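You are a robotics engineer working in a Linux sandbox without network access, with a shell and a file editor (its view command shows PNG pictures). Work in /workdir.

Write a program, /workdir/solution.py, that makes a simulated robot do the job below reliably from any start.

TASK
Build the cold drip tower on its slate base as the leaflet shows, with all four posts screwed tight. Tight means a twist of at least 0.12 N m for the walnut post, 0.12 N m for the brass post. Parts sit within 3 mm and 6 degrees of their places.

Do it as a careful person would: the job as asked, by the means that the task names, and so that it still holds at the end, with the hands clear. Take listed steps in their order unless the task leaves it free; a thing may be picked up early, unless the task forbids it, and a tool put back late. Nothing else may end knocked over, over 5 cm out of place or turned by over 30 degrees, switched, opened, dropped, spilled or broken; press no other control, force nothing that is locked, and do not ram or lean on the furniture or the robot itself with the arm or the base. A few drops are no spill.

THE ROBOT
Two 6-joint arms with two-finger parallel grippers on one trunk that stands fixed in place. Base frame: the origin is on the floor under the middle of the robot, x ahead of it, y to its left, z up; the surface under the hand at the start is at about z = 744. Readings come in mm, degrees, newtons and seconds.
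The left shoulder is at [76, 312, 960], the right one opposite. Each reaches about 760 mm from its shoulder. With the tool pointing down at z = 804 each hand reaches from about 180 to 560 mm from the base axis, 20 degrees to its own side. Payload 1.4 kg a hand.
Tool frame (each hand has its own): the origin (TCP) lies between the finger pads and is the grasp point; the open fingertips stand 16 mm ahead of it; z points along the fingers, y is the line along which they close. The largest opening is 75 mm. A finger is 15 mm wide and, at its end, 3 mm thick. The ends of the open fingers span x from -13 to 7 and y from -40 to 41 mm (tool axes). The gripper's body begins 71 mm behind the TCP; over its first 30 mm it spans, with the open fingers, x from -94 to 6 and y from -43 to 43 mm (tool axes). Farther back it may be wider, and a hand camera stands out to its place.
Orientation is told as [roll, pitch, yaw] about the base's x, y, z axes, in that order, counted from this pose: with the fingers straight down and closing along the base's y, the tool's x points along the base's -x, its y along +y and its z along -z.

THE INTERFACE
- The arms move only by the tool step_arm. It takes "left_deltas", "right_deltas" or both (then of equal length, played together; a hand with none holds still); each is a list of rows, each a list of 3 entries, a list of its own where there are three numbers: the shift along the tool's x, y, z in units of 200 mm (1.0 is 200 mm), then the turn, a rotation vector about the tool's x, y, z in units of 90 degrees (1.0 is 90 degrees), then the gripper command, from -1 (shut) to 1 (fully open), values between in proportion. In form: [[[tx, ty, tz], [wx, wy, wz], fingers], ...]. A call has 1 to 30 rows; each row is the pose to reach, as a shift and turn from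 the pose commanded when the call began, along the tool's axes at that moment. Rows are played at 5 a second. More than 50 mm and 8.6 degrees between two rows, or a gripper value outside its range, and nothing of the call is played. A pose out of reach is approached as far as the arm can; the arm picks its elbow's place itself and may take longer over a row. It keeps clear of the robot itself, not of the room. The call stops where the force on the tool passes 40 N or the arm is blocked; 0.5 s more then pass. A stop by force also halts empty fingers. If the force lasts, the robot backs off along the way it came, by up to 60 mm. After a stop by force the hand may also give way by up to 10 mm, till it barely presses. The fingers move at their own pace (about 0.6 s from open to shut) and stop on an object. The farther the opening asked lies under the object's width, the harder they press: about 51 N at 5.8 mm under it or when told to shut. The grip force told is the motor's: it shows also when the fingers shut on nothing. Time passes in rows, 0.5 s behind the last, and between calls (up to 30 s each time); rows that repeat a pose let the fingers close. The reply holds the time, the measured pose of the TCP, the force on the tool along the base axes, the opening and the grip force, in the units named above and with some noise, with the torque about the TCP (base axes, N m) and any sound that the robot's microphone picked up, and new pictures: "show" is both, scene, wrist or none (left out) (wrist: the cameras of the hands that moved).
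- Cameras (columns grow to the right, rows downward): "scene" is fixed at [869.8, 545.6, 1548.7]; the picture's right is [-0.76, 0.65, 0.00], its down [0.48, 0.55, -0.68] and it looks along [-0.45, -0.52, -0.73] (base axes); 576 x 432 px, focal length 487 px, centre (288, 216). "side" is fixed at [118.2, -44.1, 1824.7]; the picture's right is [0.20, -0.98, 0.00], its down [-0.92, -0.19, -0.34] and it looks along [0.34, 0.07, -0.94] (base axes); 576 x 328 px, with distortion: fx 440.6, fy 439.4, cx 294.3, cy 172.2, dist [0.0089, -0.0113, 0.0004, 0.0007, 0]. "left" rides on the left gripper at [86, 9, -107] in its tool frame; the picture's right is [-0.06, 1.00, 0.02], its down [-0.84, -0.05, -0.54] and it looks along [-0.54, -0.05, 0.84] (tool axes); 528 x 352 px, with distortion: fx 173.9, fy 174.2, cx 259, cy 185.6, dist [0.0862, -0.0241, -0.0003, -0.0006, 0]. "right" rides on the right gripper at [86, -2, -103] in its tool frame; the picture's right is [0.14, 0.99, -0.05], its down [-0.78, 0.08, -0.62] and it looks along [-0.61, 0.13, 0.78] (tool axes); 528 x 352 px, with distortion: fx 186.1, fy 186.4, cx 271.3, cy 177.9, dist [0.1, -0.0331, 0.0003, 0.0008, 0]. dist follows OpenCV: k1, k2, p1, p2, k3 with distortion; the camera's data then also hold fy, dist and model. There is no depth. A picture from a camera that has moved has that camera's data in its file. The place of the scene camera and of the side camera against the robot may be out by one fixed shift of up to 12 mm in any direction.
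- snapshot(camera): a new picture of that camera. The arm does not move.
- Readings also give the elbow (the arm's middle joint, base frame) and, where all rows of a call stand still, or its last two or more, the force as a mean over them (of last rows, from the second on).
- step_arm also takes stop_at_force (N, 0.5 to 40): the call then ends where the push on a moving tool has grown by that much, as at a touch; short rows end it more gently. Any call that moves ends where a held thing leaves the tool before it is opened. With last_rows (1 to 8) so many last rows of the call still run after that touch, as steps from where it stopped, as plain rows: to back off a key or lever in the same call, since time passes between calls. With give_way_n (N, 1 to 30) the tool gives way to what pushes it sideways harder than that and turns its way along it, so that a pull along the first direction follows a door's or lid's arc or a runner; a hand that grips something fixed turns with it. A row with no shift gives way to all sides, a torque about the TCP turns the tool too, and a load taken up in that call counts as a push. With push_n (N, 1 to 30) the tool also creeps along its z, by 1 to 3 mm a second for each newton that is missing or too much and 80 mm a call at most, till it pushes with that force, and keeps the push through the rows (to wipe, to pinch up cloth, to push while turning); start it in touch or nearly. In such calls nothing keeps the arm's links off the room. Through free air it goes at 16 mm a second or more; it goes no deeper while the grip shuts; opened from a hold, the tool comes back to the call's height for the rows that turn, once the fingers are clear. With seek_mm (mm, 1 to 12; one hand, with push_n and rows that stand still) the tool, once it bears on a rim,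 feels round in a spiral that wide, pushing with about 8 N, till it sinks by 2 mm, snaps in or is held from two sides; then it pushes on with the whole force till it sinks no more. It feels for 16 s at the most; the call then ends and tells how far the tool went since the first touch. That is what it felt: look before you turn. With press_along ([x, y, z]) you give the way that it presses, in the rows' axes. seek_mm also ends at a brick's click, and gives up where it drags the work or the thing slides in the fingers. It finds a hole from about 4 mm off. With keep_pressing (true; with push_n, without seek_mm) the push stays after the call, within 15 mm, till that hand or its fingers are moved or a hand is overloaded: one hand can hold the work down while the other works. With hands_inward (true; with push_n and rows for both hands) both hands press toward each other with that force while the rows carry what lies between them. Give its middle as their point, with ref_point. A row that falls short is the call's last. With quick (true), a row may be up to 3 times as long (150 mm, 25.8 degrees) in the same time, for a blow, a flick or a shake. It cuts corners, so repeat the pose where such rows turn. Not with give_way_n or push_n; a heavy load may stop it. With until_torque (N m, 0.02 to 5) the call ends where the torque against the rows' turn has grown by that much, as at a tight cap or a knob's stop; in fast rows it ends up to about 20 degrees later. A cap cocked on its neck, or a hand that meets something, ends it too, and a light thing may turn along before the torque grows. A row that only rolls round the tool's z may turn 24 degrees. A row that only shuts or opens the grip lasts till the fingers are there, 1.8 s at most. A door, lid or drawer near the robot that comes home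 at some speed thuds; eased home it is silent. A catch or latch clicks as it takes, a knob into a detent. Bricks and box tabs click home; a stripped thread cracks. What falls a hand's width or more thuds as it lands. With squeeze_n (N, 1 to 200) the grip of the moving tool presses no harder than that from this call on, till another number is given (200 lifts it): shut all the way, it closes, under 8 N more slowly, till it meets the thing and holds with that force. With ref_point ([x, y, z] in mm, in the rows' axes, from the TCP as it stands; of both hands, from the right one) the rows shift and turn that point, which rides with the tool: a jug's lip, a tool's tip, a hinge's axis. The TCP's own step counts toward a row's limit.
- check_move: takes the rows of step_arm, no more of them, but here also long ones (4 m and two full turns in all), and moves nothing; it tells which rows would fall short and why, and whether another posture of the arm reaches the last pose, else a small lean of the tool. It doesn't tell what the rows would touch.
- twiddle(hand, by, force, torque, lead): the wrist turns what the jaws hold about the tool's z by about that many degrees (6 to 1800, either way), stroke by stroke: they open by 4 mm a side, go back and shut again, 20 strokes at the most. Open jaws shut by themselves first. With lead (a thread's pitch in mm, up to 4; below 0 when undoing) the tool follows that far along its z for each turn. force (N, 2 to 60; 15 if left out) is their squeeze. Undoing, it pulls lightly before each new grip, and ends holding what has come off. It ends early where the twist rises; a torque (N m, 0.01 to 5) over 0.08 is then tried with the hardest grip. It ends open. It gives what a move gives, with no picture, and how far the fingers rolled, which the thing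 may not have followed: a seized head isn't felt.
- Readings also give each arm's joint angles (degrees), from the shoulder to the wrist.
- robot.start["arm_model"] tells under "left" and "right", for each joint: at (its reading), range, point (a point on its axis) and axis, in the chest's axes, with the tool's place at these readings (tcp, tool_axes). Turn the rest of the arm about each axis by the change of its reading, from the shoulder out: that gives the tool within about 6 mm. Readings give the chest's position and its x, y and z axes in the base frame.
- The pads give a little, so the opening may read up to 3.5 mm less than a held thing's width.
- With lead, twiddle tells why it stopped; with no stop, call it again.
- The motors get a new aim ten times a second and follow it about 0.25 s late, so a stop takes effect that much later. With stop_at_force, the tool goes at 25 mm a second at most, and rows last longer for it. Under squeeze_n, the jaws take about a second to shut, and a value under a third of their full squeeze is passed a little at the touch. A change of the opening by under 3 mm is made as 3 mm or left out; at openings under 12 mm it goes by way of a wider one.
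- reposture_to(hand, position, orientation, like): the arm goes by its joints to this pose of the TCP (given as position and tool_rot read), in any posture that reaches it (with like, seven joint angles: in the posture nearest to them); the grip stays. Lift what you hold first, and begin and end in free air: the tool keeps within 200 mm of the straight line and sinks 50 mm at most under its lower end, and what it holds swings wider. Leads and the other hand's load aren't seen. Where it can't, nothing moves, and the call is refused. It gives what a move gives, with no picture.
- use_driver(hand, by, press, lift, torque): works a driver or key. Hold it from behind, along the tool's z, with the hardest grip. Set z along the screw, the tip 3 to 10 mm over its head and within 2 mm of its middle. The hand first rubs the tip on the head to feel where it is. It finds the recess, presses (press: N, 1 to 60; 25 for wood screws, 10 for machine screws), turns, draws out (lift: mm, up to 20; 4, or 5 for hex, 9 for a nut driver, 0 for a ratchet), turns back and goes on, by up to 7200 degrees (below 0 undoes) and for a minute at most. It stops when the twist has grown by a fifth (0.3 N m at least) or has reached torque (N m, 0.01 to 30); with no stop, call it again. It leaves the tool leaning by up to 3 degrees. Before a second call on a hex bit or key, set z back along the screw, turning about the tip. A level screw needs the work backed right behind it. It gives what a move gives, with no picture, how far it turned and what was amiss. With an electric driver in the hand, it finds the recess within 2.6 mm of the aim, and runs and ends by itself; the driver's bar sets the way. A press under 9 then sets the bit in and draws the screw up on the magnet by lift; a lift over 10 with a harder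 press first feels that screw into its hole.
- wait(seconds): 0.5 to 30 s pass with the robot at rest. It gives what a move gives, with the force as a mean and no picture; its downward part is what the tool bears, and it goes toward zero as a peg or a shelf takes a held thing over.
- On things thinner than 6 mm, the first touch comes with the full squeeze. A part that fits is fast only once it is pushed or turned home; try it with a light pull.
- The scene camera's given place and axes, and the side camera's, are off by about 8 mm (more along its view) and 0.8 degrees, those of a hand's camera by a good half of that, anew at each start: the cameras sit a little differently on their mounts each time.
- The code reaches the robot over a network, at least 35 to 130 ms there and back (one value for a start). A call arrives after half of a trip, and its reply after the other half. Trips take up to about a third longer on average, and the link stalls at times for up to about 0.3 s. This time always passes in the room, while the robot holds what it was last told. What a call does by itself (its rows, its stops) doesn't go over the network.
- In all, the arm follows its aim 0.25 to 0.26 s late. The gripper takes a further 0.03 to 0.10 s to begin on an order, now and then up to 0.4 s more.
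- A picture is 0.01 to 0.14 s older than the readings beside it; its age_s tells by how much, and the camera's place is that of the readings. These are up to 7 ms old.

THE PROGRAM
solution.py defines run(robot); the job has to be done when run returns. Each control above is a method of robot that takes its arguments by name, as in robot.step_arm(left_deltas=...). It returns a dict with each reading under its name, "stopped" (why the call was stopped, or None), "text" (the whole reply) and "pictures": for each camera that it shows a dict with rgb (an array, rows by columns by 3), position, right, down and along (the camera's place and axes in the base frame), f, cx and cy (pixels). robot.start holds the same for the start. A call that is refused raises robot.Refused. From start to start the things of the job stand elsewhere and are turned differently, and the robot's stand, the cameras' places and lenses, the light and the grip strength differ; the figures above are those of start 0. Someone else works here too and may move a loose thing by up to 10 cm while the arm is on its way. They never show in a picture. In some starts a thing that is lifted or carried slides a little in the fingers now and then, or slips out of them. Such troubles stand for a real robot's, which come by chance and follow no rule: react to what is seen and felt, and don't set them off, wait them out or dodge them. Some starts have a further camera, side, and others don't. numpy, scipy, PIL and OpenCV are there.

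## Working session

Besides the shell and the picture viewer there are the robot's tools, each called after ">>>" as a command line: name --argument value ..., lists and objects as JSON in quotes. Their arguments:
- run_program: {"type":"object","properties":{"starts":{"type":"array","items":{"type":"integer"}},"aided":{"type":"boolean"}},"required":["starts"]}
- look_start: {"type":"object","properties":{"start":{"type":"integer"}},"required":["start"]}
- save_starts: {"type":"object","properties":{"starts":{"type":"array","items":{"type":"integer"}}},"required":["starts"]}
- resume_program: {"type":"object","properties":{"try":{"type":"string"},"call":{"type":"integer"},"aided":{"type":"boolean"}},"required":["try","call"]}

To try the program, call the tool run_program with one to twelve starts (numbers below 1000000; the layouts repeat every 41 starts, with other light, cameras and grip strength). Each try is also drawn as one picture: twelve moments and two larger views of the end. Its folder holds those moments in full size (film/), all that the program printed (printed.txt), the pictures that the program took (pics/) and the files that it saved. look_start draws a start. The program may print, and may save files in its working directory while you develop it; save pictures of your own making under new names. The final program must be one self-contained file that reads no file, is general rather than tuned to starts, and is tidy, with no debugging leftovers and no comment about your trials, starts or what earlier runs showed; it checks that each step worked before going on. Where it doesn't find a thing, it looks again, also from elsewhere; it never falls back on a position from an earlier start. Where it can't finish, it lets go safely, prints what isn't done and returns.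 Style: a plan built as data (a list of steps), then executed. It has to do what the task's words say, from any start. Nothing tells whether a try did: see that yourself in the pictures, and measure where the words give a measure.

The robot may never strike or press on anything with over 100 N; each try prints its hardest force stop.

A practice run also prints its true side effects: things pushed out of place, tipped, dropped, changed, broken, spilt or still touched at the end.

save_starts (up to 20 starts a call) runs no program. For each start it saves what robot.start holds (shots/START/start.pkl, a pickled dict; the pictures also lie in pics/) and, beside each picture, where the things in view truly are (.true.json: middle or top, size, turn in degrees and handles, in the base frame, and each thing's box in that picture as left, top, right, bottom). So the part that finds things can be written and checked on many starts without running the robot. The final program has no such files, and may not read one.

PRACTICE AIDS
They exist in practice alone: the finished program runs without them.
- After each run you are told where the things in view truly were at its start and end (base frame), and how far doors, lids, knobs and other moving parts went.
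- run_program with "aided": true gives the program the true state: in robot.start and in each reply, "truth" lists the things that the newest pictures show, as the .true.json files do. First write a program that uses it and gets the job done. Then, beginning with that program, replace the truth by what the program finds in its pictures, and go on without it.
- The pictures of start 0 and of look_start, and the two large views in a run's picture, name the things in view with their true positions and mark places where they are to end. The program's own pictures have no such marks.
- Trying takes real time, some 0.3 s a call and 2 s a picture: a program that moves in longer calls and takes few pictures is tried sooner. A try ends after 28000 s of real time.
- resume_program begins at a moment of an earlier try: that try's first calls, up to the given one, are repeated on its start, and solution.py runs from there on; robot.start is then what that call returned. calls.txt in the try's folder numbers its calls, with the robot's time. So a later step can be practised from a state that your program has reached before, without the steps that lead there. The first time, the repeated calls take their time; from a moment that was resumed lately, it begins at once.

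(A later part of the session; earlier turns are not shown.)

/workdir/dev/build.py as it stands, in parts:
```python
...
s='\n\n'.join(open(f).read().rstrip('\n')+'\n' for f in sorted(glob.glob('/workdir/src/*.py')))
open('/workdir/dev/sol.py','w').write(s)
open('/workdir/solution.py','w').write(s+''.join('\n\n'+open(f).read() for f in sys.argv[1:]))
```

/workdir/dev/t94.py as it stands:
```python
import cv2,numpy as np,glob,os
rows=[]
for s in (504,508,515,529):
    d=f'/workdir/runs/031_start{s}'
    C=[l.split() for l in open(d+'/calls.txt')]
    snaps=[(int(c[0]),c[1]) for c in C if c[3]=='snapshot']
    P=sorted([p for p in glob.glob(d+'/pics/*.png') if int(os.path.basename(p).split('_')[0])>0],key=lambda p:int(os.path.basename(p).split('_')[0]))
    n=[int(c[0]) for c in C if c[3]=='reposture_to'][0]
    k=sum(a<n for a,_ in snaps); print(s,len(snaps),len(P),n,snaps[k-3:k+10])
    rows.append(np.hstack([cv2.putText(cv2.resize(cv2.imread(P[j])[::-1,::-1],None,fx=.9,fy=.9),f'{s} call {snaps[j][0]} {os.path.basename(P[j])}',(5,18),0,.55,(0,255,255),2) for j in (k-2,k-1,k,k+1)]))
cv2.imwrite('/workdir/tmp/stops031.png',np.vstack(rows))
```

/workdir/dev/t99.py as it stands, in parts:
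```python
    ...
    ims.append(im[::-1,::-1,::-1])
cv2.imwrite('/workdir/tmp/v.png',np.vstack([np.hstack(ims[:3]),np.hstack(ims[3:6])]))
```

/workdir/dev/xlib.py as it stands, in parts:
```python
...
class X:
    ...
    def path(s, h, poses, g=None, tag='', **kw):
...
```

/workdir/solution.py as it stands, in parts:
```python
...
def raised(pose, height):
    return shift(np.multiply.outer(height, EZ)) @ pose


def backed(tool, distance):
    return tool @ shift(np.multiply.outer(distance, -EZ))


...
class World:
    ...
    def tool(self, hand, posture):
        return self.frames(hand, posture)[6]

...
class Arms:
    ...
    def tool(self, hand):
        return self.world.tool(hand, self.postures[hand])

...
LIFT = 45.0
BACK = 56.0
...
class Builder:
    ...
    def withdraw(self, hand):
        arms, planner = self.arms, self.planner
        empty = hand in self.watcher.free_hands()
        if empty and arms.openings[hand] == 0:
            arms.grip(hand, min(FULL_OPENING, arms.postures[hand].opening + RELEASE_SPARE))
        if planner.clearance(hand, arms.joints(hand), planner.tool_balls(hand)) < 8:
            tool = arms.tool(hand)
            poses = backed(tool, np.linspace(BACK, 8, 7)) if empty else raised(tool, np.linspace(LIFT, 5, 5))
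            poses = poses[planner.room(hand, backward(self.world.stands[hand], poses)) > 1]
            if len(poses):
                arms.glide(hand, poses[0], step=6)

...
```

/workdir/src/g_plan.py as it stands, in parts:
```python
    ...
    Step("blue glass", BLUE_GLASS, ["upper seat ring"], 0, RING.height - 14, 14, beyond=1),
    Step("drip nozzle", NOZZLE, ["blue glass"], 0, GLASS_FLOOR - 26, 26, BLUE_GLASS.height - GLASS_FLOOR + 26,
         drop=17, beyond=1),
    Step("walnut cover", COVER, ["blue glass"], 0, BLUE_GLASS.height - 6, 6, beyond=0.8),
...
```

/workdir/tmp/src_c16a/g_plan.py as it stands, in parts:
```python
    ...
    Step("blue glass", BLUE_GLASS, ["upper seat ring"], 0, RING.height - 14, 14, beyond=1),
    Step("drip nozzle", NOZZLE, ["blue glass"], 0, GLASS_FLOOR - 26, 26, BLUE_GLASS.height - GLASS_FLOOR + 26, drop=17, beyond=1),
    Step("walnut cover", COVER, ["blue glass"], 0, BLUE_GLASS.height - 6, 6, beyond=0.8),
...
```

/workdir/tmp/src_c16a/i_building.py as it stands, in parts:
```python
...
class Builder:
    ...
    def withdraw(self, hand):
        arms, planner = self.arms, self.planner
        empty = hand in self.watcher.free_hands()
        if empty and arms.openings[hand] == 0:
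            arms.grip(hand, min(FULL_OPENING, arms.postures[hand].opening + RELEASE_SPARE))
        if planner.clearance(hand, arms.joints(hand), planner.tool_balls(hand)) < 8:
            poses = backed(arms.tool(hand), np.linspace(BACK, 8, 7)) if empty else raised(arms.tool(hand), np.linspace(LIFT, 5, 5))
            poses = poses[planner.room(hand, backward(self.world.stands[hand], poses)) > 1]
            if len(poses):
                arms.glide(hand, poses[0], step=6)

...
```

```bash
cd /workdir; python3 - <<'E'
import sys; sys.path.insert(0,'/workdir/dev'); from sub import *
if 'GLASS_FLOOR + 26, drop=17' in open('src/g_plan.py').read():
    sub('g','GLASS_FLOOR + 26, drop=17, beyond=1),','GLASS_FLOOR + 26,\n         drop=17, beyond=1),')
    sub('i','''            poses = backed(arms.tool(hand), np.linspace(BACK, 8, 7)) if empty else raised(arms.tool(hand), np.linspace(LIFT, 5, 5))
''','''            tool = arms.tool(hand)
            poses = backed(tool, np.linspace(BACK, 8, 7)) if empty else raised(tool, np.linspace(LIFT, 5, 5))
''')
E
python3 dev/build.py; rm -rf tmp/src_c16b; cp -r src tmp/src_c16b; cp solution.py tmp/solution_036.py; python3 -c "import solution; print(solution.run)"; grep -nE "pickle|open\(|truth|say\(" solution.py; sed -n '/def withdraw/,/def set_down/p' solution.py
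```

```text
<function run at 0x7fcf99574860>
    def withdraw(self, hand):
        arms, planner = self.arms, self.planner
        empty = hand in self.watcher.free_hands()
        if empty and arms.openings[hand] == 0:
            arms.grip(hand, min(FULL_OPENING, arms.postures[hand].opening + RELEASE_SPARE))
        if planner.clearance(hand, arms.joints(hand), planner.tool_balls(hand)) < 8:
            tool = arms.tool(hand)
            poses = backed(tool, np.linspace(BACK, 8, 7)) if empty else raised(tool, np.linspace(LIFT, 5, 5))
            poses = poses[planner.room(hand, backward(self.world.stands[hand], poses)) > 1]
            if len(poses):
                arms.glide(hand, poses[0], step=6)

    def set_down(self):
```

>>> run_program --starts '[616,618,621,623,628,632,642,646,650,655]'

```text
start 616: the program ran to its end; ended at 2740 s after 1898 calls; force stops 0; side effects: none; picture: runs/036_start616/film.png
truly, at the start (base frame, mm): slate tower base middle [348.0, -16.0, 760.0], turned 95.0 degrees; cork coaster middle [276.0, -196.0, 759.0], turned -27.0 degrees; glass server middle [495.0, -310.0, 791.0], turned 165.0 degrees; long deck middle [206.0, 187.0, 766.0], turned -101.0 degrees; short deck middle [355.0, 186.0, 761.0], turned -96.0 degrees; black seat ring middle [219.0, 352.0, 763.0], turned -11.0 degrees; brass finial middle [316.0, 281.0, 768.0], turned 86.0 degrees; black seat ring middle [308.0, 340.0, 763.0], turned 153.0 degrees; brass finial middle [366.0, 370.0, 768.0], turned 177.0 degrees; amber grounds glass middle [506.0, -180.0, 789.0], turned 101.0 degrees; white filter middle [271.0, -309.0, 776.0], turned -178.0 degrees; drip spreader middle [371.0, -312.0, 762.0], turned 68.0 degrees; blue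 water glass middle [365.0, -224.0, 796.0], turned 102.0 degrees; drip nozzle middle [455.0, -403.0, 795.0], turned 119.0 degrees; walnut cover middle [372.0, -403.0, 768.0], turned -146.0 degrees; walnut post middle [420.0, 216.0, 810.0], turned -21.0 degrees
truly, at the end (base frame, mm): slate tower base middle [349.0, -16.0, 760.0], turned 95.0 degrees; cork coaster middle [349.0, -16.0, 769.0], turned -82.0 degrees; glass server middle [348.0, -17.0, 810.0], turned -119.0 degrees; long deck middle [349.0, -16.0, 876.0], turned -85.0 degrees; short deck middle [348.0, -16.0, 986.0], turned -85.0 degrees; black seat ring middle [348.0, -16.0, 993.0], turned -156.0 degrees; brass finial middle [344.0, 36.0, 1006.0], turned 73.0 degrees; black seat ring middle [349.0, -16.0, 877.0], turned 110.0 degrees; brass finial middle [353.0, -67.0, 1006.0], turned -118.0 degrees; amber grounds glass middle [348.0, -17.0, 905.0], turned -180.0 degrees; white filter middle [348.0, -17.0, 910.0], turned 125.0 degrees; drip spreader middle [348.0, -17.0, 940.0], turned 174.0 degrees; blue water glass middle [348.0, -15.0, 1028.0], turned 138.0 degrees; drip nozzle middle [348.0, -15.0, 1018.0], turned 175.0 degrees; walnut cover middle [348.0, -15.0, 1076.0], turned -131.0 degrees; walnut post middle [342.0, 58.0, 821.0], turned -72.0 degrees

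start 618: the program ran to its end; ended at 2818 s after 2081 calls; force stops 0; side effects: none; picture: runs/036_start618/film.png
truly, at the start (base frame, mm): slate tower base middle [492.0, -71.0, 755.0], turned 10.0 degrees; cork coaster middle [394.0, -276.0, 754.0], turned 63.0 degrees; glass server middle [592.0, -285.0, 786.0], turned 132.0 degrees; long deck middle [402.0, 170.0, 762.0], turned 98.0 degrees; short deck middle [517.0, 113.0, 756.0], turned -98.0 degrees; black seat ring middle [441.0, 336.0, 758.0], turned 124.0 degrees; brass finial middle [511.0, 210.0, 763.0], turned 131.0 degrees; black seat ring middle [556.0, 298.0, 758.0], turned -86.0 degrees; brass finial middle [518.0, 270.0, 763.0], turned -17.0 degrees; amber grounds glass middle [505.0, -270.0, 784.0], turned -89.0 degrees; white filter middle [361.0, -358.0, 771.0], turned 139.0 degrees; drip spreader middle [479.0, -336.0, 758.0], turned 23.0 degrees; blue water glass middle [548.0, -397.0, 791.0], turned -37.0 degrees; drip nozzle middle [356.0, -424.0, 790.0], turned 31.0 degrees; walnut cover middle [579.0, -517.0, 763.0], turned 160.0 degrees; walnut post middle [620.0, 262.0, 805.0], turned -60.0 degrees
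truly, at the end (base frame, mm): slate tower base middle [491.0, -70.0, 755.0], turned 10.0 degrees; cork coaster middle [492.0, -70.0, 765.0], turned 93.0 degrees; glass server middle [491.0, -71.0, 806.0], turned 161.0 degrees; long deck middle [491.0, -70.0, 872.0], turned 10.0 degrees; short deck middle [490.0, -70.0, 982.0], turned 10.0 degrees; black seat ring middle [490.0, -70.0, 989.0], turned 70.0 degrees; brass finial middle [542.0, -61.0, 1002.0], turned 50.0 degrees; black seat ring middle [491.0, -70.0, 872.0], turned -126.0 degrees; brass finial middle [440.0, -79.0, 1002.0], turned -49.0 degrees; amber grounds glass middle [491.0, -70.0, 900.0], turned -75.0 degrees; white filter middle [491.0, -70.0, 906.0], turned 160.0 degrees; drip spreader middle [491.0, -70.0, 936.0], turned 63.0 degrees; blue water glass middle [489.0, -69.0, 1024.0], turned 3.0 degrees; drip nozzle middle [489.0, -69.0, 1014.0], turned 102.0 degrees; walnut cover middle [489.0, -69.0, 1073.0], turned -142.0 degrees; walnut post middle [418.0, -84.0, 816.0], turned 69.0 degrees

start 621: the program ran to its end; ended at 2509 s after 1698 calls; force stops 0; side effects: none; picture: runs/036_start621/film.png
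truly, at the start (base frame, mm): slate tower base middle [429.0, -3.0, 746.0], turned -95.0 degrees; cork coaster middle [244.0, -178.0, 745.0], turned 75.0 degrees; glass server middle [438.0, -191.0, 775.0], turned 122.0 degrees; long deck middle [221.0, 137.0, 751.0], turned -86.0 degrees; short deck middle [344.0, 217.0, 747.0], turned -99.0 degrees; black seat ring middle [210.0, 310.0, 749.0], turned -85.0 degrees; brass finial middle [343.0, 400.0, 753.0], turned 5.0 degrees; black seat ring middle [384.0, 402.0, 749.0], turned 171.0 degrees; brass finial middle [259.0, 354.0, 753.0], turned 128.0 degrees; amber grounds glass middle [400.0, -306.0, 773.0], turned 73.0 degrees; white filter middle [241.0, -284.0, 761.0], turned 32.0 degrees; drip spreader middle [312.0, -296.0, 748.0], turned 104.0 degrees; blue water glass middle [329.0, -178.0, 780.0], turned 75.0 degrees; drip nozzle middle [310.0, -413.0, 779.0], turned -91.0 degrees; walnut cover middle [248.0, -398.0, 753.0], turned -34.0 degrees; walnut post middle [438.0, 226.0, 794.0], turned -132.0 degrees
truly, at the end (base frame, mm): slate tower base middle [429.0, -3.0, 746.0], turned -95.0 degrees; cork coaster middle [429.0, -2.0, 755.0], turned 180.0 degrees; glass server middle [428.0, -3.0, 794.0], turned 155.0 degrees; long deck middle [429.0, -3.0, 857.0], turned -95.0 degrees; short deck middle [428.0, -3.0, 963.0], turned -95.0 degrees; black seat ring middle [429.0, -3.0, 969.0], turned 149.0 degrees; brass finial middle [433.0, 46.0, 981.0], turned -20.0 degrees; black seat ring middle [428.0, -3.0, 858.0], turned 65.0 degrees; brass finial middle [424.0, -53.0, 981.0], turned 44.0 degrees; amber grounds glass middle [427.0, -3.0, 884.0], turned 149.0 degrees; white filter middle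 [428.0, -3.0, 890.0], turned 18.0 degrees; drip spreader middle [428.0, -2.0, 918.0], turned 110.0 degrees; blue water glass middle [429.0, -3.0, 1002.0], turned 100.0 degrees; drip nozzle middle [429.0, -4.0, 993.0], turned -62.0 degrees; walnut cover middle [429.0, -3.0, 1049.0], turned 92.0 degrees; walnut post middle [422.0, -74.0, 804.0], turned 93.0 degrees

start 623: the program ran to its end; ended at 2826 s after 2073 calls; force stops 0; side effects: none; picture: runs/036_start623/film.png
truly, at the start (base frame, mm): slate tower base middle [469.0, -55.0, 764.0], turned 94.0 degrees; cork coaster middle [393.0, -267.0, 763.0], turned -106.0 degrees; glass server middle [633.0, -224.0, 788.0], turned -65.0 degrees; long deck middle [381.0, 168.0, 770.0], turned 90.0 degrees; short deck middle [504.0, 196.0, 765.0], turned 146.0 degrees; black seat ring middle [383.0, 329.0, 767.0], turned 156.0 degrees; brass finial middle [616.0, 240.0, 771.0], turned 90.0 degrees; black seat ring middle [486.0, 347.0, 763.0], turned 16.0 degrees; brass finial middle [566.0, 352.0, 761.0], turned 36.0 degrees; amber grounds glass middle [476.0, -231.0, 791.0], turned 67.0 degrees; white filter middle [391.0, -363.0, 779.0], turned 99.0 degrees; drip spreader middle [460.0, -345.0, 766.0], turned -24.0 degrees; blue water glass middle [601.0, -308.0, 798.0], turned -114.0 degrees; drip nozzle middle [467.0, -428.0, 797.0], turned 160.0 degrees; walnut cover middle [372.0, -449.0, 772.0], turned 113.0 degrees; walnut post middle [584.0, 206.0, 812.0], turned 19.0 degrees
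truly, at the end (base frame, mm): slate tower base middle [470.0, -55.0, 764.0], turned 93.0 degrees; cork coaster middle [470.0, -55.0, 773.0], turned -108.0 degrees; glass server middle [470.0, -54.0, 812.0], turned -36.0 degrees; long deck middle [470.0, -55.0, 875.0], turned 93.0 degrees; short deck middle [469.0, -55.0, 980.0], turned 93.0 degrees; black seat ring middle [469.0, -54.0, 986.0], turned 157.0 degrees; brass finial middle [466.0, -6.0, 999.0], turned 34.0 degrees; black seat ring middle [470.0, -55.0, 875.0], turned -38.0 degrees; brass finial middle [473.0, -104.0, 999.0], turned -42.0 degrees; amber grounds glass middle [470.0, -54.0, 902.0], turned 132.0 degrees; white filter middle [470.0, -54.0, 907.0], turned 122.0 degrees; drip spreader middle [471.0, -54.0, 936.0], turned 38.0 degrees; blue water glass middle [470.0, -53.0, 1020.0], turned -80.0 degrees; drip nozzle middle [470.0, -53.0, 1011.0], turned -146.0 degrees; walnut cover middle [470.0, -53.0, 1066.0], turned 174.0 degrees; walnut post middle [474.0, -126.0, 822.0], turned 88.0 degrees

start 628: the program ran to its end; ended at 2935 s after 2040 calls; force stops 0; side effects: none; picture: runs/036_start628/film.png
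truly, at the start (base frame, mm): slate tower base middle [402.0, -115.0, 761.0], turned 160.0 degrees; cork coaster middle [225.0, -234.0, 760.0], turned 26.0 degrees; glass server middle [414.0, -264.0, 789.0], turned -130.0 degrees; long deck middle [254.0, 133.0, 766.0], turned -96.0 degrees; short deck middle [372.0, 114.0, 761.0], turned 92.0 degrees; black seat ring middle [274.0, 260.0, 763.0], turned -130.0 degrees; brass finial middle [483.0, 313.0, 758.0], turned 91.0 degrees; black seat ring middle [326.0, 302.0, 763.0], turned -102.0 degrees; brass finial middle [347.0, 213.0, 768.0], turned -130.0 degrees; amber grounds glass middle [308.0, -267.0, 787.0], turned 26.0 degrees; white filter middle [216.0, -325.0, 775.0], turned 125.0 degrees; drip spreader middle [286.0, -357.0, 763.0], turned -64.0 degrees; blue water glass middle [377.0, -363.0, 794.0], turned -160.0 degrees; drip nozzle middle [183.0, -404.0, 793.0], turned 22.0 degrees; walnut cover middle [322.0, -461.0, 768.0], turned -11.0 degrees; walnut post middle [455.0, 99.0, 807.0], turned -86.0 degrees
truly, at the end (base frame, mm): slate tower base middle [401.0, -114.0, 761.0], turned 159.0 degrees; cork coaster middle [402.0, -114.0, 769.0], turned -24.0 degrees; glass server middle [401.0, -114.0, 808.0], turned -101.0 degrees; long deck middle [401.0, -114.0, 870.0], turned 159.0 degrees; short deck middle [401.0, -114.0, 973.0], turned 159.0 degrees; black seat ring middle [400.0, -114.0, 979.0], turned -111.0 degrees; brass finial middle [356.0, -96.0, 992.0], turned 51.0 degrees; black seat ring middle [402.0, -113.0, 870.0], turned -115.0 degrees; brass finial middle [447.0, -131.0, 992.0], turned -54.0 degrees; amber grounds glass middle [401.0, -113.0, 896.0], turned 10.0 degrees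; white filter middle [401.0, -113.0, 902.0], turned -83.0 degrees; drip spreader middle [401.0, -113.0, 930.0], turned 2.0 degrees; blue water glass middle [400.0, -115.0, 1012.0], turned -119.0 degrees; drip nozzle middle [400.0, -115.0, 1003.0], turned -13.0 degrees; walnut cover middle [400.0, -114.0, 1058.0], turned 2.0 degrees; walnut post middle [467.0, -139.0, 817.0], turned -35.0 degrees

start 632: the program ran to its end; ended at 3216 s after 2198 calls; force stops 0; side effects: none; picture: runs/036_start632/film.png
truly, at the start (base frame, mm): slate tower base middle [436.0, 47.0, 746.0], turned 175.0 degrees; cork coaster middle [287.0, -133.0, 745.0], turned -36.0 degrees; glass server middle [439.0, -248.0, 776.0], turned 74.0 degrees; long deck middle [272.0, 270.0, 752.0], turned 158.0 degrees; short deck middle [232.0, 83.0, 736.0], turned -172.0 degrees; black seat ring middle [207.0, 414.0, 749.0], turned 73.0 degrees; brass finial middle [430.0, 445.0, 743.0], turned -178.0 degrees; black seat ring middle [320.0, 442.0, 744.0], turned 36.0 degrees; brass finial middle [435.0, 377.0, 754.0], turned 112.0 degrees; amber grounds glass middle [361.0, -127.0, 774.0], turned 23.0 degrees; white filter middle [288.0, -244.0, 761.0], turned 21.0 degrees; drip spreader middle [374.0, -215.0, 748.0], turned -13.0 degrees; blue water glass middle [477.0, -139.0, 781.0], turned 106.0 degrees; drip nozzle middle [580.0, -297.0, 742.0], turned -73.0 degrees; walnut cover middle [350.0, -385.0, 751.0], turned -47.0 degrees; walnut post middle [405.0, 209.0, 795.0], turned 4.0 degrees
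truly, at the end (base frame, mm): slate tower base middle [436.0, 48.0, 746.0], turned 175.0 degrees; cork coaster middle [436.0, 47.0, 755.0], turned 129.0 degrees; glass server middle [436.0, 47.0, 796.0], turned 49.0 degrees; long deck middle [436.0, 48.0, 861.0], turned 175.0 degrees; short deck middle [435.0, 48.0, 970.0], turned -5.0 degrees; black seat ring middle [436.0, 48.0, 976.0], turned -52.0 degrees; brass finial middle [487.0, 44.0, 989.0], turned -134.0 degrees; black seat ring middle [436.0, 47.0, 861.0], turned -108.0 degrees; brass finial middle [385.0, 52.0, 989.0], turned 92.0 degrees; amber grounds glass middle [436.0, 46.0, 889.0], turned 71.0 degrees; white filter middle [436.0, 46.0, 894.0], turned 5.0 degrees; drip spreader middle [436.0, 46.0, 924.0], turned -29.0 degrees; blue water glass middle [435.0, 48.0, 1010.0], turned 128.0 degrees; drip nozzle middle [435.0, 49.0, 1001.0], turned -68.0 degrees; walnut cover middle [435.0, 48.0, 1058.0], turned 79.0 degrees; walnut post middle [363.0, 54.0, 806.0], turned 36.0 degrees

start 642: the program ran to its end; ended at 2819 s after 2007 calls; force stops 0; side effects: none; picture: runs/036_start642/film.png
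truly, at the start (base frame, mm): slate tower base middle [390.0, -56.0, 760.0], turned -97.0 degrees; cork coaster middle [241.0, -247.0, 759.0], turned -106.0 degrees; glass server middle [435.0, -232.0, 792.0], turned -99.0 degrees; long deck middle [230.0, 9.0, 762.0], turned -96.0 degrees; short deck middle [386.0, 146.0, 761.0], turned -51.0 degrees; black seat ring middle [315.0, 268.0, 763.0], turned -134.0 degrees; brass finial middle [461.0, 208.0, 768.0], turned 171.0 degrees; black seat ring middle [374.0, 340.0, 763.0], turned 113.0 degrees; brass finial middle [387.0, 253.0, 768.0], turned -28.0 degrees; amber grounds glass middle [370.0, -207.0, 789.0], turned -3.0 degrees; white filter middle [271.0, -338.0, 776.0], turned -124.0 degrees; drip spreader middle [353.0, -304.0, 762.0], turned -131.0 degrees; blue water glass middle [432.0, -331.0, 797.0], turned -78.0 degrees; drip nozzle middle [273.0, -461.0, 796.0], turned -159.0 degrees; walnut cover middle [355.0, -446.0, 768.0], turned -101.0 degrees; walnut post middle [495.0, 184.0, 812.0], turned 87.0 degrees
truly, at the end (base frame, mm): slate tower base middle [390.0, -56.0, 760.0], turned -97.0 degrees; cork coaster middle [391.0, -55.0, 770.0], turned -133.0 degrees; glass server middle [391.0, -55.0, 812.0], turned -88.0 degrees; long deck middle [390.0, -56.0, 880.0], turned -97.0 degrees; short deck middle [390.0, -56.0, 993.0], turned -97.0 degrees; black seat ring middle [390.0, -57.0, 1000.0], turned -123.0 degrees; brass finial middle [397.0, -3.0, 1013.0], turned 135.0 degrees; black seat ring middle [390.0, -56.0, 880.0], turned 4.0 degrees; brass finial middle [384.0, -108.0, 1013.0], turned -47.0 degrees; amber grounds glass middle [389.0, -57.0, 909.0], turned 4.0 degrees;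 white filter middle [389.0, -57.0, 915.0], turned 28.0 degrees; drip spreader middle [390.0, -56.0, 946.0], turned -77.0 degrees; blue water glass middle [390.0, -58.0, 1036.0], turned -38.0 degrees; drip nozzle middle [390.0, -58.0, 1026.0], turned -149.0 degrees; walnut cover middle [390.0, -59.0, 1086.0], turned -87.0 degrees; walnut post middle [381.0, -132.0, 822.0], turned -130.0 degrees

start 646: the program ran to its end; ended at 2653 s after 1923 calls; force stops 0; side effects: none; picture: runs/036_start646/film.png
truly, at the start (base frame, mm): slate tower base middle [481.0, 35.0, 747.0], turned -103.0 degrees; cork coaster middle [263.0, 397.0, 746.0], turned 107.0 degrees; glass server middle [346.0, 366.0, 776.0], turned -164.0 degrees; long deck middle [347.0, -182.0, 753.0], turned 3.0 degrees; short deck middle [350.0, -258.0, 748.0], turned 5.0 degrees; black seat ring middle [311.0, 443.0, 740.0], turned 51.0 degrees; brass finial middle [474.0, 456.0, 744.0], turned 167.0 degrees; black seat ring middle [517.0, -283.0, 750.0], turned 16.0 degrees; brass finial middle [528.0, 401.0, 741.0], turned -95.0 degrees; amber grounds glass middle [459.0, 318.0, 774.0], turned -127.0 degrees; white filter middle [314.0, 257.0, 762.0], turned -84.0 degrees; drip spreader middle [368.0, 293.0, 749.0], turned 74.0 degrees; blue water glass middle [470.0, 387.0, 781.0], turned 40.0 degrees; drip nozzle middle [460.0, 247.0, 780.0], turned -85.0 degrees; walnut cover middle [369.0, 184.0, 754.0], turned -149.0 degrees; walnut post middle [503.0, -371.0, 794.0], turned 46.0 degrees
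truly, at the end (base frame, mm): slate tower base middle [481.0, 34.0, 747.0], turned -103.0 degrees; cork coaster middle [482.0, 34.0, 756.0], turned 85.0 degrees; glass server middle [481.0, 35.0, 795.0], turned 152.0 degrees; long deck middle [481.0, 34.0, 857.0], turned 77.0 degrees; short deck middle [481.0, 34.0, 962.0], turned 77.0 degrees; black seat ring middle [480.0, 34.0, 968.0], turned -48.0 degrees; brass finial middle [492.0, 82.0, 980.0], turned 84.0 degrees; black seat ring middle [481.0, 34.0, 858.0], turned 31.0 degrees; brass finial middle [470.0, -14.0, 980.0], turned -177.0 degrees; amber grounds glass middle [482.0, 33.0, 884.0], turned 95.0 degrees; white filter middle [482.0, 33.0, 890.0], turned -67.0 degrees; drip spreader middle [481.0, 32.0, 918.0], turned 10.0 degrees; blue water glass middle [480.0, 34.0, 1001.0], turned -1.0 degrees; drip nozzle middle [480.0, 34.0, 992.0], turned -116.0 degrees; walnut cover middle [480.0, 34.0, 1047.0], turned -122.0 degrees; walnut post middle [465.0, -35.0, 804.0], turned -152.0 degrees

start 650: the program ran to its end; ended at 3080 s after 2172 calls; force stops 0; side effects: none; picture: runs/036_start650/film.png
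truly, at the start (base frame, mm): slate tower base middle [404.0, -15.0, 750.0], turned -1.0 degrees; cork coaster middle [276.0, 283.0, 749.0], turned 59.0 degrees; glass server middle [473.0, 282.0, 778.0], turned -110.0 degrees; long deck middle [247.0, 115.0, 746.0], turned -87.0 degrees; short deck middle [408.0, -383.0, 751.0], turned -69.0 degrees; black seat ring middle [372.0, -224.0, 753.0], turned -48.0 degrees; brass finial middle [327.0, -313.0, 757.0], turned 12.0 degrees; black seat ring middle [376.0, 339.0, 749.0], turned -12.0 degrees; brass finial middle [485.0, -284.0, 757.0], turned -45.0 degrees; amber grounds glass middle [494.0, 207.0, 776.0], turned -79.0 degrees; white filter middle [300.0, 204.0, 764.0], turned 21.0 degrees; drip spreader middle [418.0, 185.0, 752.0], turned -149.0 degrees; blue water glass middle [397.0, 279.0, 783.0], turned 26.0 degrees; drip nozzle middle [578.0, -391.0, 772.0], turned 125.0 degrees; walnut cover middle [388.0, 110.0, 757.0], turned 135.0 degrees; walnut post middle [523.0, -238.0, 795.0], turned -37.0 degrees
truly, at the end (base frame, mm): slate tower base middle [404.0, -14.0, 750.0], turned -1.0 degrees; cork coaster middle [404.0, -14.0, 759.0], turned -113.0 degrees; glass server middle [405.0, -15.0, 796.0], turned -172.0 degrees; long deck middle [403.0, -15.0, 855.0], turned -1.0 degrees; short deck middle [403.0, -14.0, 955.0], turned -1.0 degrees; black seat ring middle [403.0, -14.0, 856.0], turned -123.0 degrees; brass finial middle [451.0, -16.0, 973.0], turned 36.0 degrees; black seat ring middle [403.0, -15.0, 961.0], turned -135.0 degrees; brass finial middle [357.0, -13.0, 973.0], turned -26.0 degrees; amber grounds glass middle [403.0, -14.0, 881.0], turned -76.0 degrees; white filter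 middle [403.0, -14.0, 886.0], turned 32.0 degrees; drip spreader middle [403.0, -14.0, 913.0], turned -149.0 degrees; blue water glass middle [403.0, -15.0, 993.0], turned -14.0 degrees; drip nozzle middle [402.0, -15.0, 984.0], turned 51.0 degrees; walnut cover middle [403.0, -15.0, 1037.0], turned 149.0 degrees; walnut post middle [471.0, -16.0, 805.0], turned -70.0 degrees

start 655: the program ran to its end; ended at 2675 s after 1917 calls; force stops 0; side effects: none; picture: runs/036_start655/film.png
truly, at the start (base frame, mm): slate tower base middle [446.0, 39.0, 762.0], turned 170.0 degrees; cork coaster middle [312.0, 436.0, 760.0], turned 147.0 degrees; glass server middle [490.0, 420.0, 793.0], turned -129.0 degrees; long deck middle [337.0, -259.0, 768.0], turned 92.0 degrees; short deck middle [428.0, -264.0, 762.0], turned 82.0 degrees; black seat ring middle [320.0, -102.0, 764.0], turned -110.0 degrees; brass finial middle [459.0, -94.0, 769.0], turned -48.0 degrees; black seat ring middle [407.0, -138.0, 764.0], turned -36.0 degrees; brass finial middle [471.0, -162.0, 769.0], turned -87.0 degrees; amber grounds glass middle [402.0, 463.0, 791.0], turned 9.0 degrees; white filter middle [312.0, 323.0, 778.0], turned 59.0 degrees; drip spreader middle [394.0, 318.0, 764.0], turned -100.0 degrees; blue water glass middle [479.0, 338.0, 798.0], turned -78.0 degrees; drip nozzle middle [552.0, 233.0, 797.0], turned 93.0 degrees; walnut cover middle [448.0, 268.0, 770.0], turned 33.0 degrees; walnut post middle [535.0, -121.0, 813.0], turned 180.0 degrees
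truly, at the end (base frame, mm): slate tower base middle [446.0, 39.0, 762.0], turned 171.0 degrees; cork coaster middle [446.0, 39.0, 771.0], turned 106.0 degrees; glass server middle [445.0, 39.0, 814.0], turned 162.0 degrees; long deck middle [446.0, 39.0, 882.0], turned 171.0 degrees; short deck middle [446.0, 39.0, 996.0], turned -9.0 degrees; black seat ring middle [445.0, 40.0, 1003.0], turned -77.0 degrees; brass finial middle [393.0, 48.0, 1016.0], turned -67.0 degrees; black seat ring middle [446.0, 40.0, 882.0], turned -43.0 degrees; brass finial middle [499.0, 30.0, 1016.0], turned -5.0 degrees; amber grounds glass middle [445.0, 40.0, 911.0], turned -18.0 degrees; white filter middle [446.0, 41.0, 917.0], turned 2.0 degrees; drip spreader middle [445.0, 39.0, 948.0], turned -132.0 degrees; blue water glass middle [445.0, 40.0, 1039.0], turned -117.0 degrees; drip nozzle middle [445.0, 40.0, 1029.0], turned 75.0 degrees; walnut cover middle [444.0, 40.0, 1089.0], turned 1.0 degrees; walnut post middle [522.0, 27.0, 824.0], turned 144.0 degrees
```

```bash
cd /workdir; cmp solution.py tmp/solution_036.py && echo same; for d in runs/036*; do echo "$d printed=$(wc -c < $d/printed.txt) stops: $(grep reposture_to $d/calls.txt | awk '{printf "%s ",$1}')"; done; ls runs/036_start642/film; python3 - <<'E'
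import cv2,numpy as np,glob,os
ims=[]
for d in sorted(glob.glob('runs/036*')):
    im=cv2.imread(d+'/film.png'); print(im.shape,end=' ')
E
```

```text
same
runs/036_start616 printed=0 stops: 
runs/036_start618 printed=0 stops: 
runs/036_start621 printed=0 stops: 
runs/036_start623 printed=0 stops: 
runs/036_start628 printed=0 stops: 
runs/036_start632 printed=0 stops: 
runs/036_start642 printed=0 stops: 792 793 
runs/036_start646 printed=0 stops: 1704 1705 
runs/036_start650 printed=0 stops: 1869 1870 
runs/036_start655 printed=0 stops: 
00_0s.png
01_47s.png
02_159s.png
03_250s.png
04_398s.png
05_624s.png
06_963s.png
07_1193s.png
08_1470s.png
09_1815s.png
10_2476s.png
11_2819s.png
(1000, 1280, 3) (1000, 1280, 3) (1000, 1280, 3) (1000, 1280, 3) (1000, 1280, 3) (1000, 1280, 3) (1000, 1280, 3) (1000, 1280, 3) (1000, 1280, 3) (1000, 1280, 3) 
```

View /workdir/runs/036_start642/film.png

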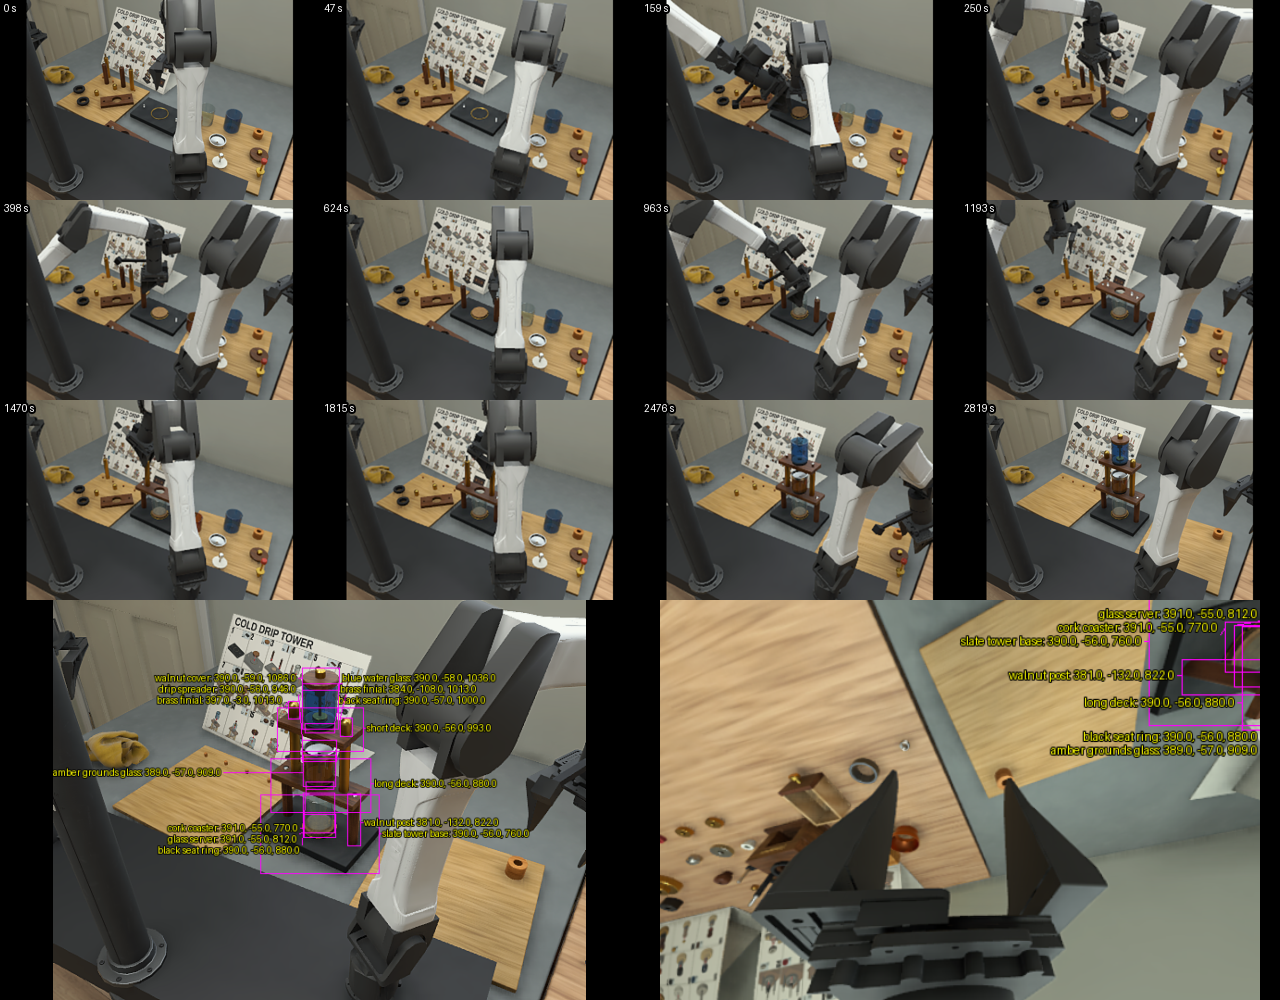

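```bash
cd /workdir; sed -e 's/(504,508,515,529)/(642,646,650)/; s/031_start/036_start/; s/stops031/stops036/; s/; print(s,len.*$//; s/fx=.9,fy=.9/fx=.7,fy=.7/' dev/t94.py > tmp/t94b.py; python3 tmp/t94b.py; python3 - <<'E'
import cv2,numpy as np,glob
A=[]
for d in sorted(glob.glob('runs/036*')):
    im=cv2.imread(sorted(glob.glob(d+'/film/*.png'))[-1]); f=im.astype('f4'); h,w=im.shape[:2]
    b=cv2.blur(np.clip((f[...,0]-f[...,2])/(f.sum(2)+40)-.12,0,1),(15,15)); b[:, :w//5]=0; b[:, -w//5:]=0
    y,x=np.unravel_index(b.argmax(),b.shape); H,W=int(h*.62),int(h*.46); y0=np.clip(y-H//5,0,h-H); x0=np.clip(x-W//2,0,w-W)
    A.append(cv2.putText(cv2.resize(im[y0:y0+H,x0:x0+W],(300,404),interpolation=cv2.INTER_CUBIC),d[-3:],(5,22),0,.8,(0,255,255),2))
cv2.imwrite('tmp/v.png',np.vstack([np.hstack(A[:5]),np.hstack(A[5:])]))
E
```

```text
(no output)
```

View /workdir/tmp/v.png

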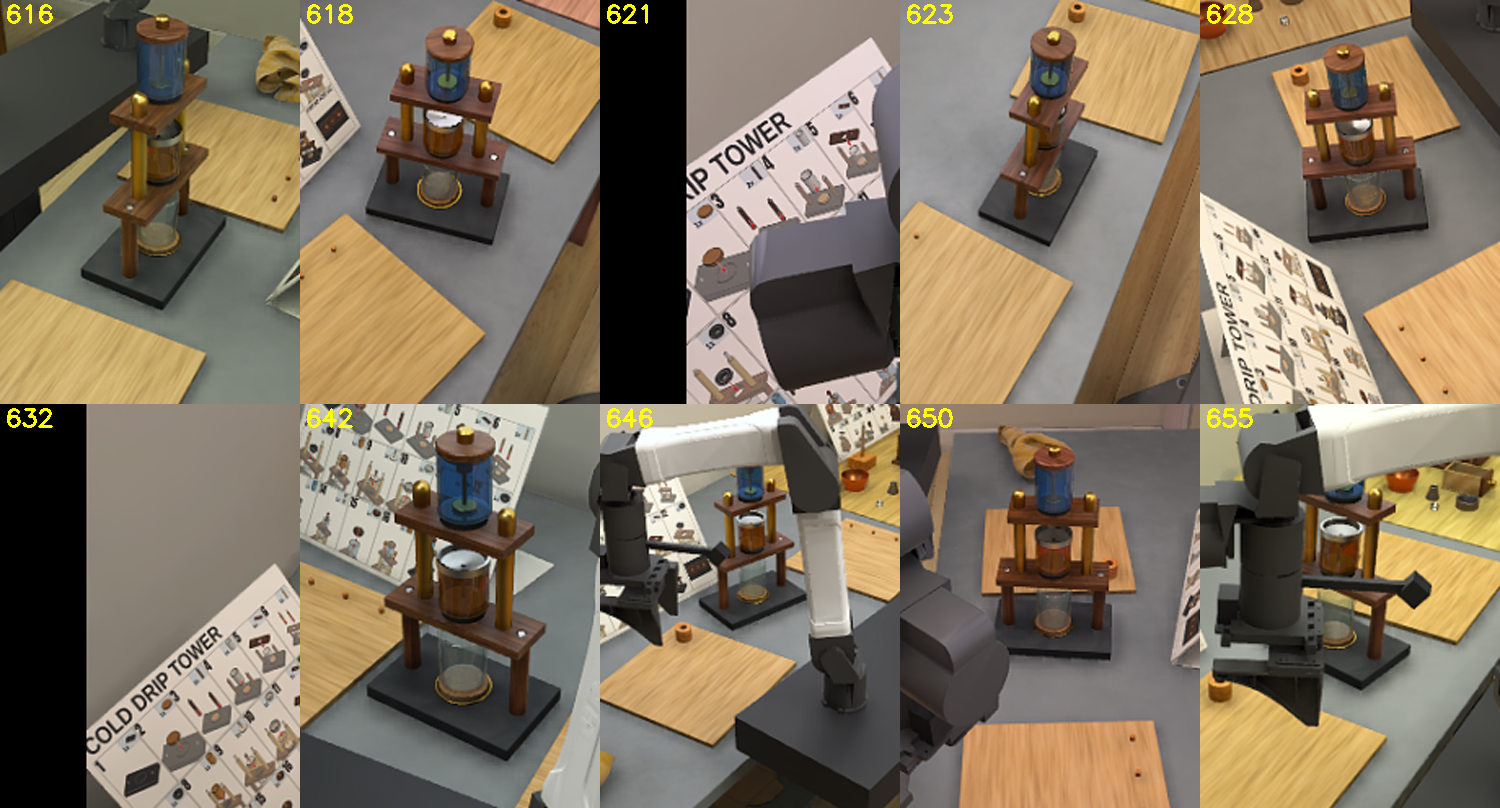

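View /workdir/tmp/stops036.png

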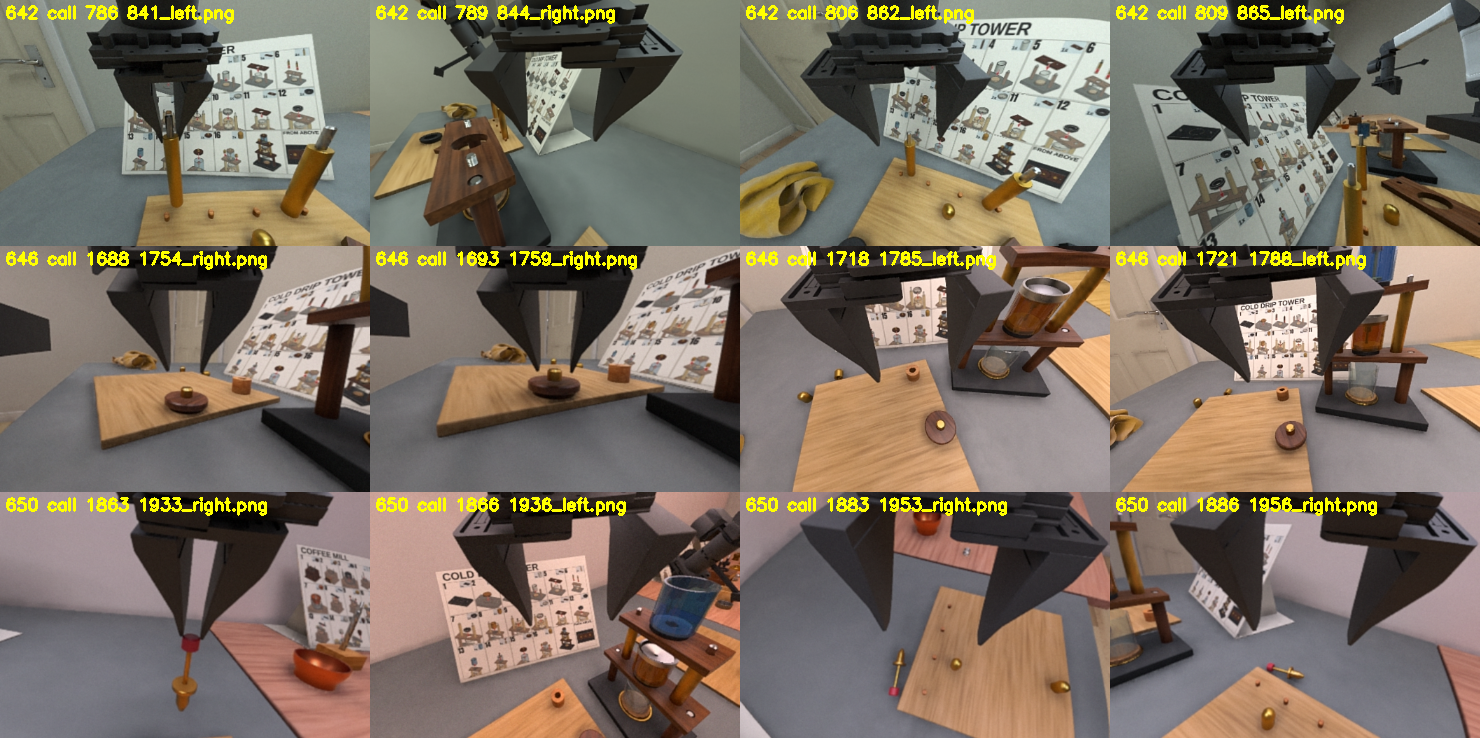

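```bash
cd /workdir && cmp solution.py tmp/solution_036.py && echo "identical to tested file" && python3 -m py_compile solution.py && echo compiles && wc -l solution.py && grep -nE "open\(|pickle|truth|imwrite|\.save\(" solution.py; ls; ls -d */*036* 2>/dev/null | head -20
```

```text
identical to tested file
compiles
2805 solution.py
__pycache__
dev
pics
runs
shots
solution.py
src
start0
tmp
runs/036_start616
runs/036_start618
runs/036_start621
runs/036_start623
runs/036_start628
runs/036_start632
runs/036_start642
runs/036_start646
runs/036_start650
runs/036_start655
tmp/solution_036.py
tmp/stops036.png
```

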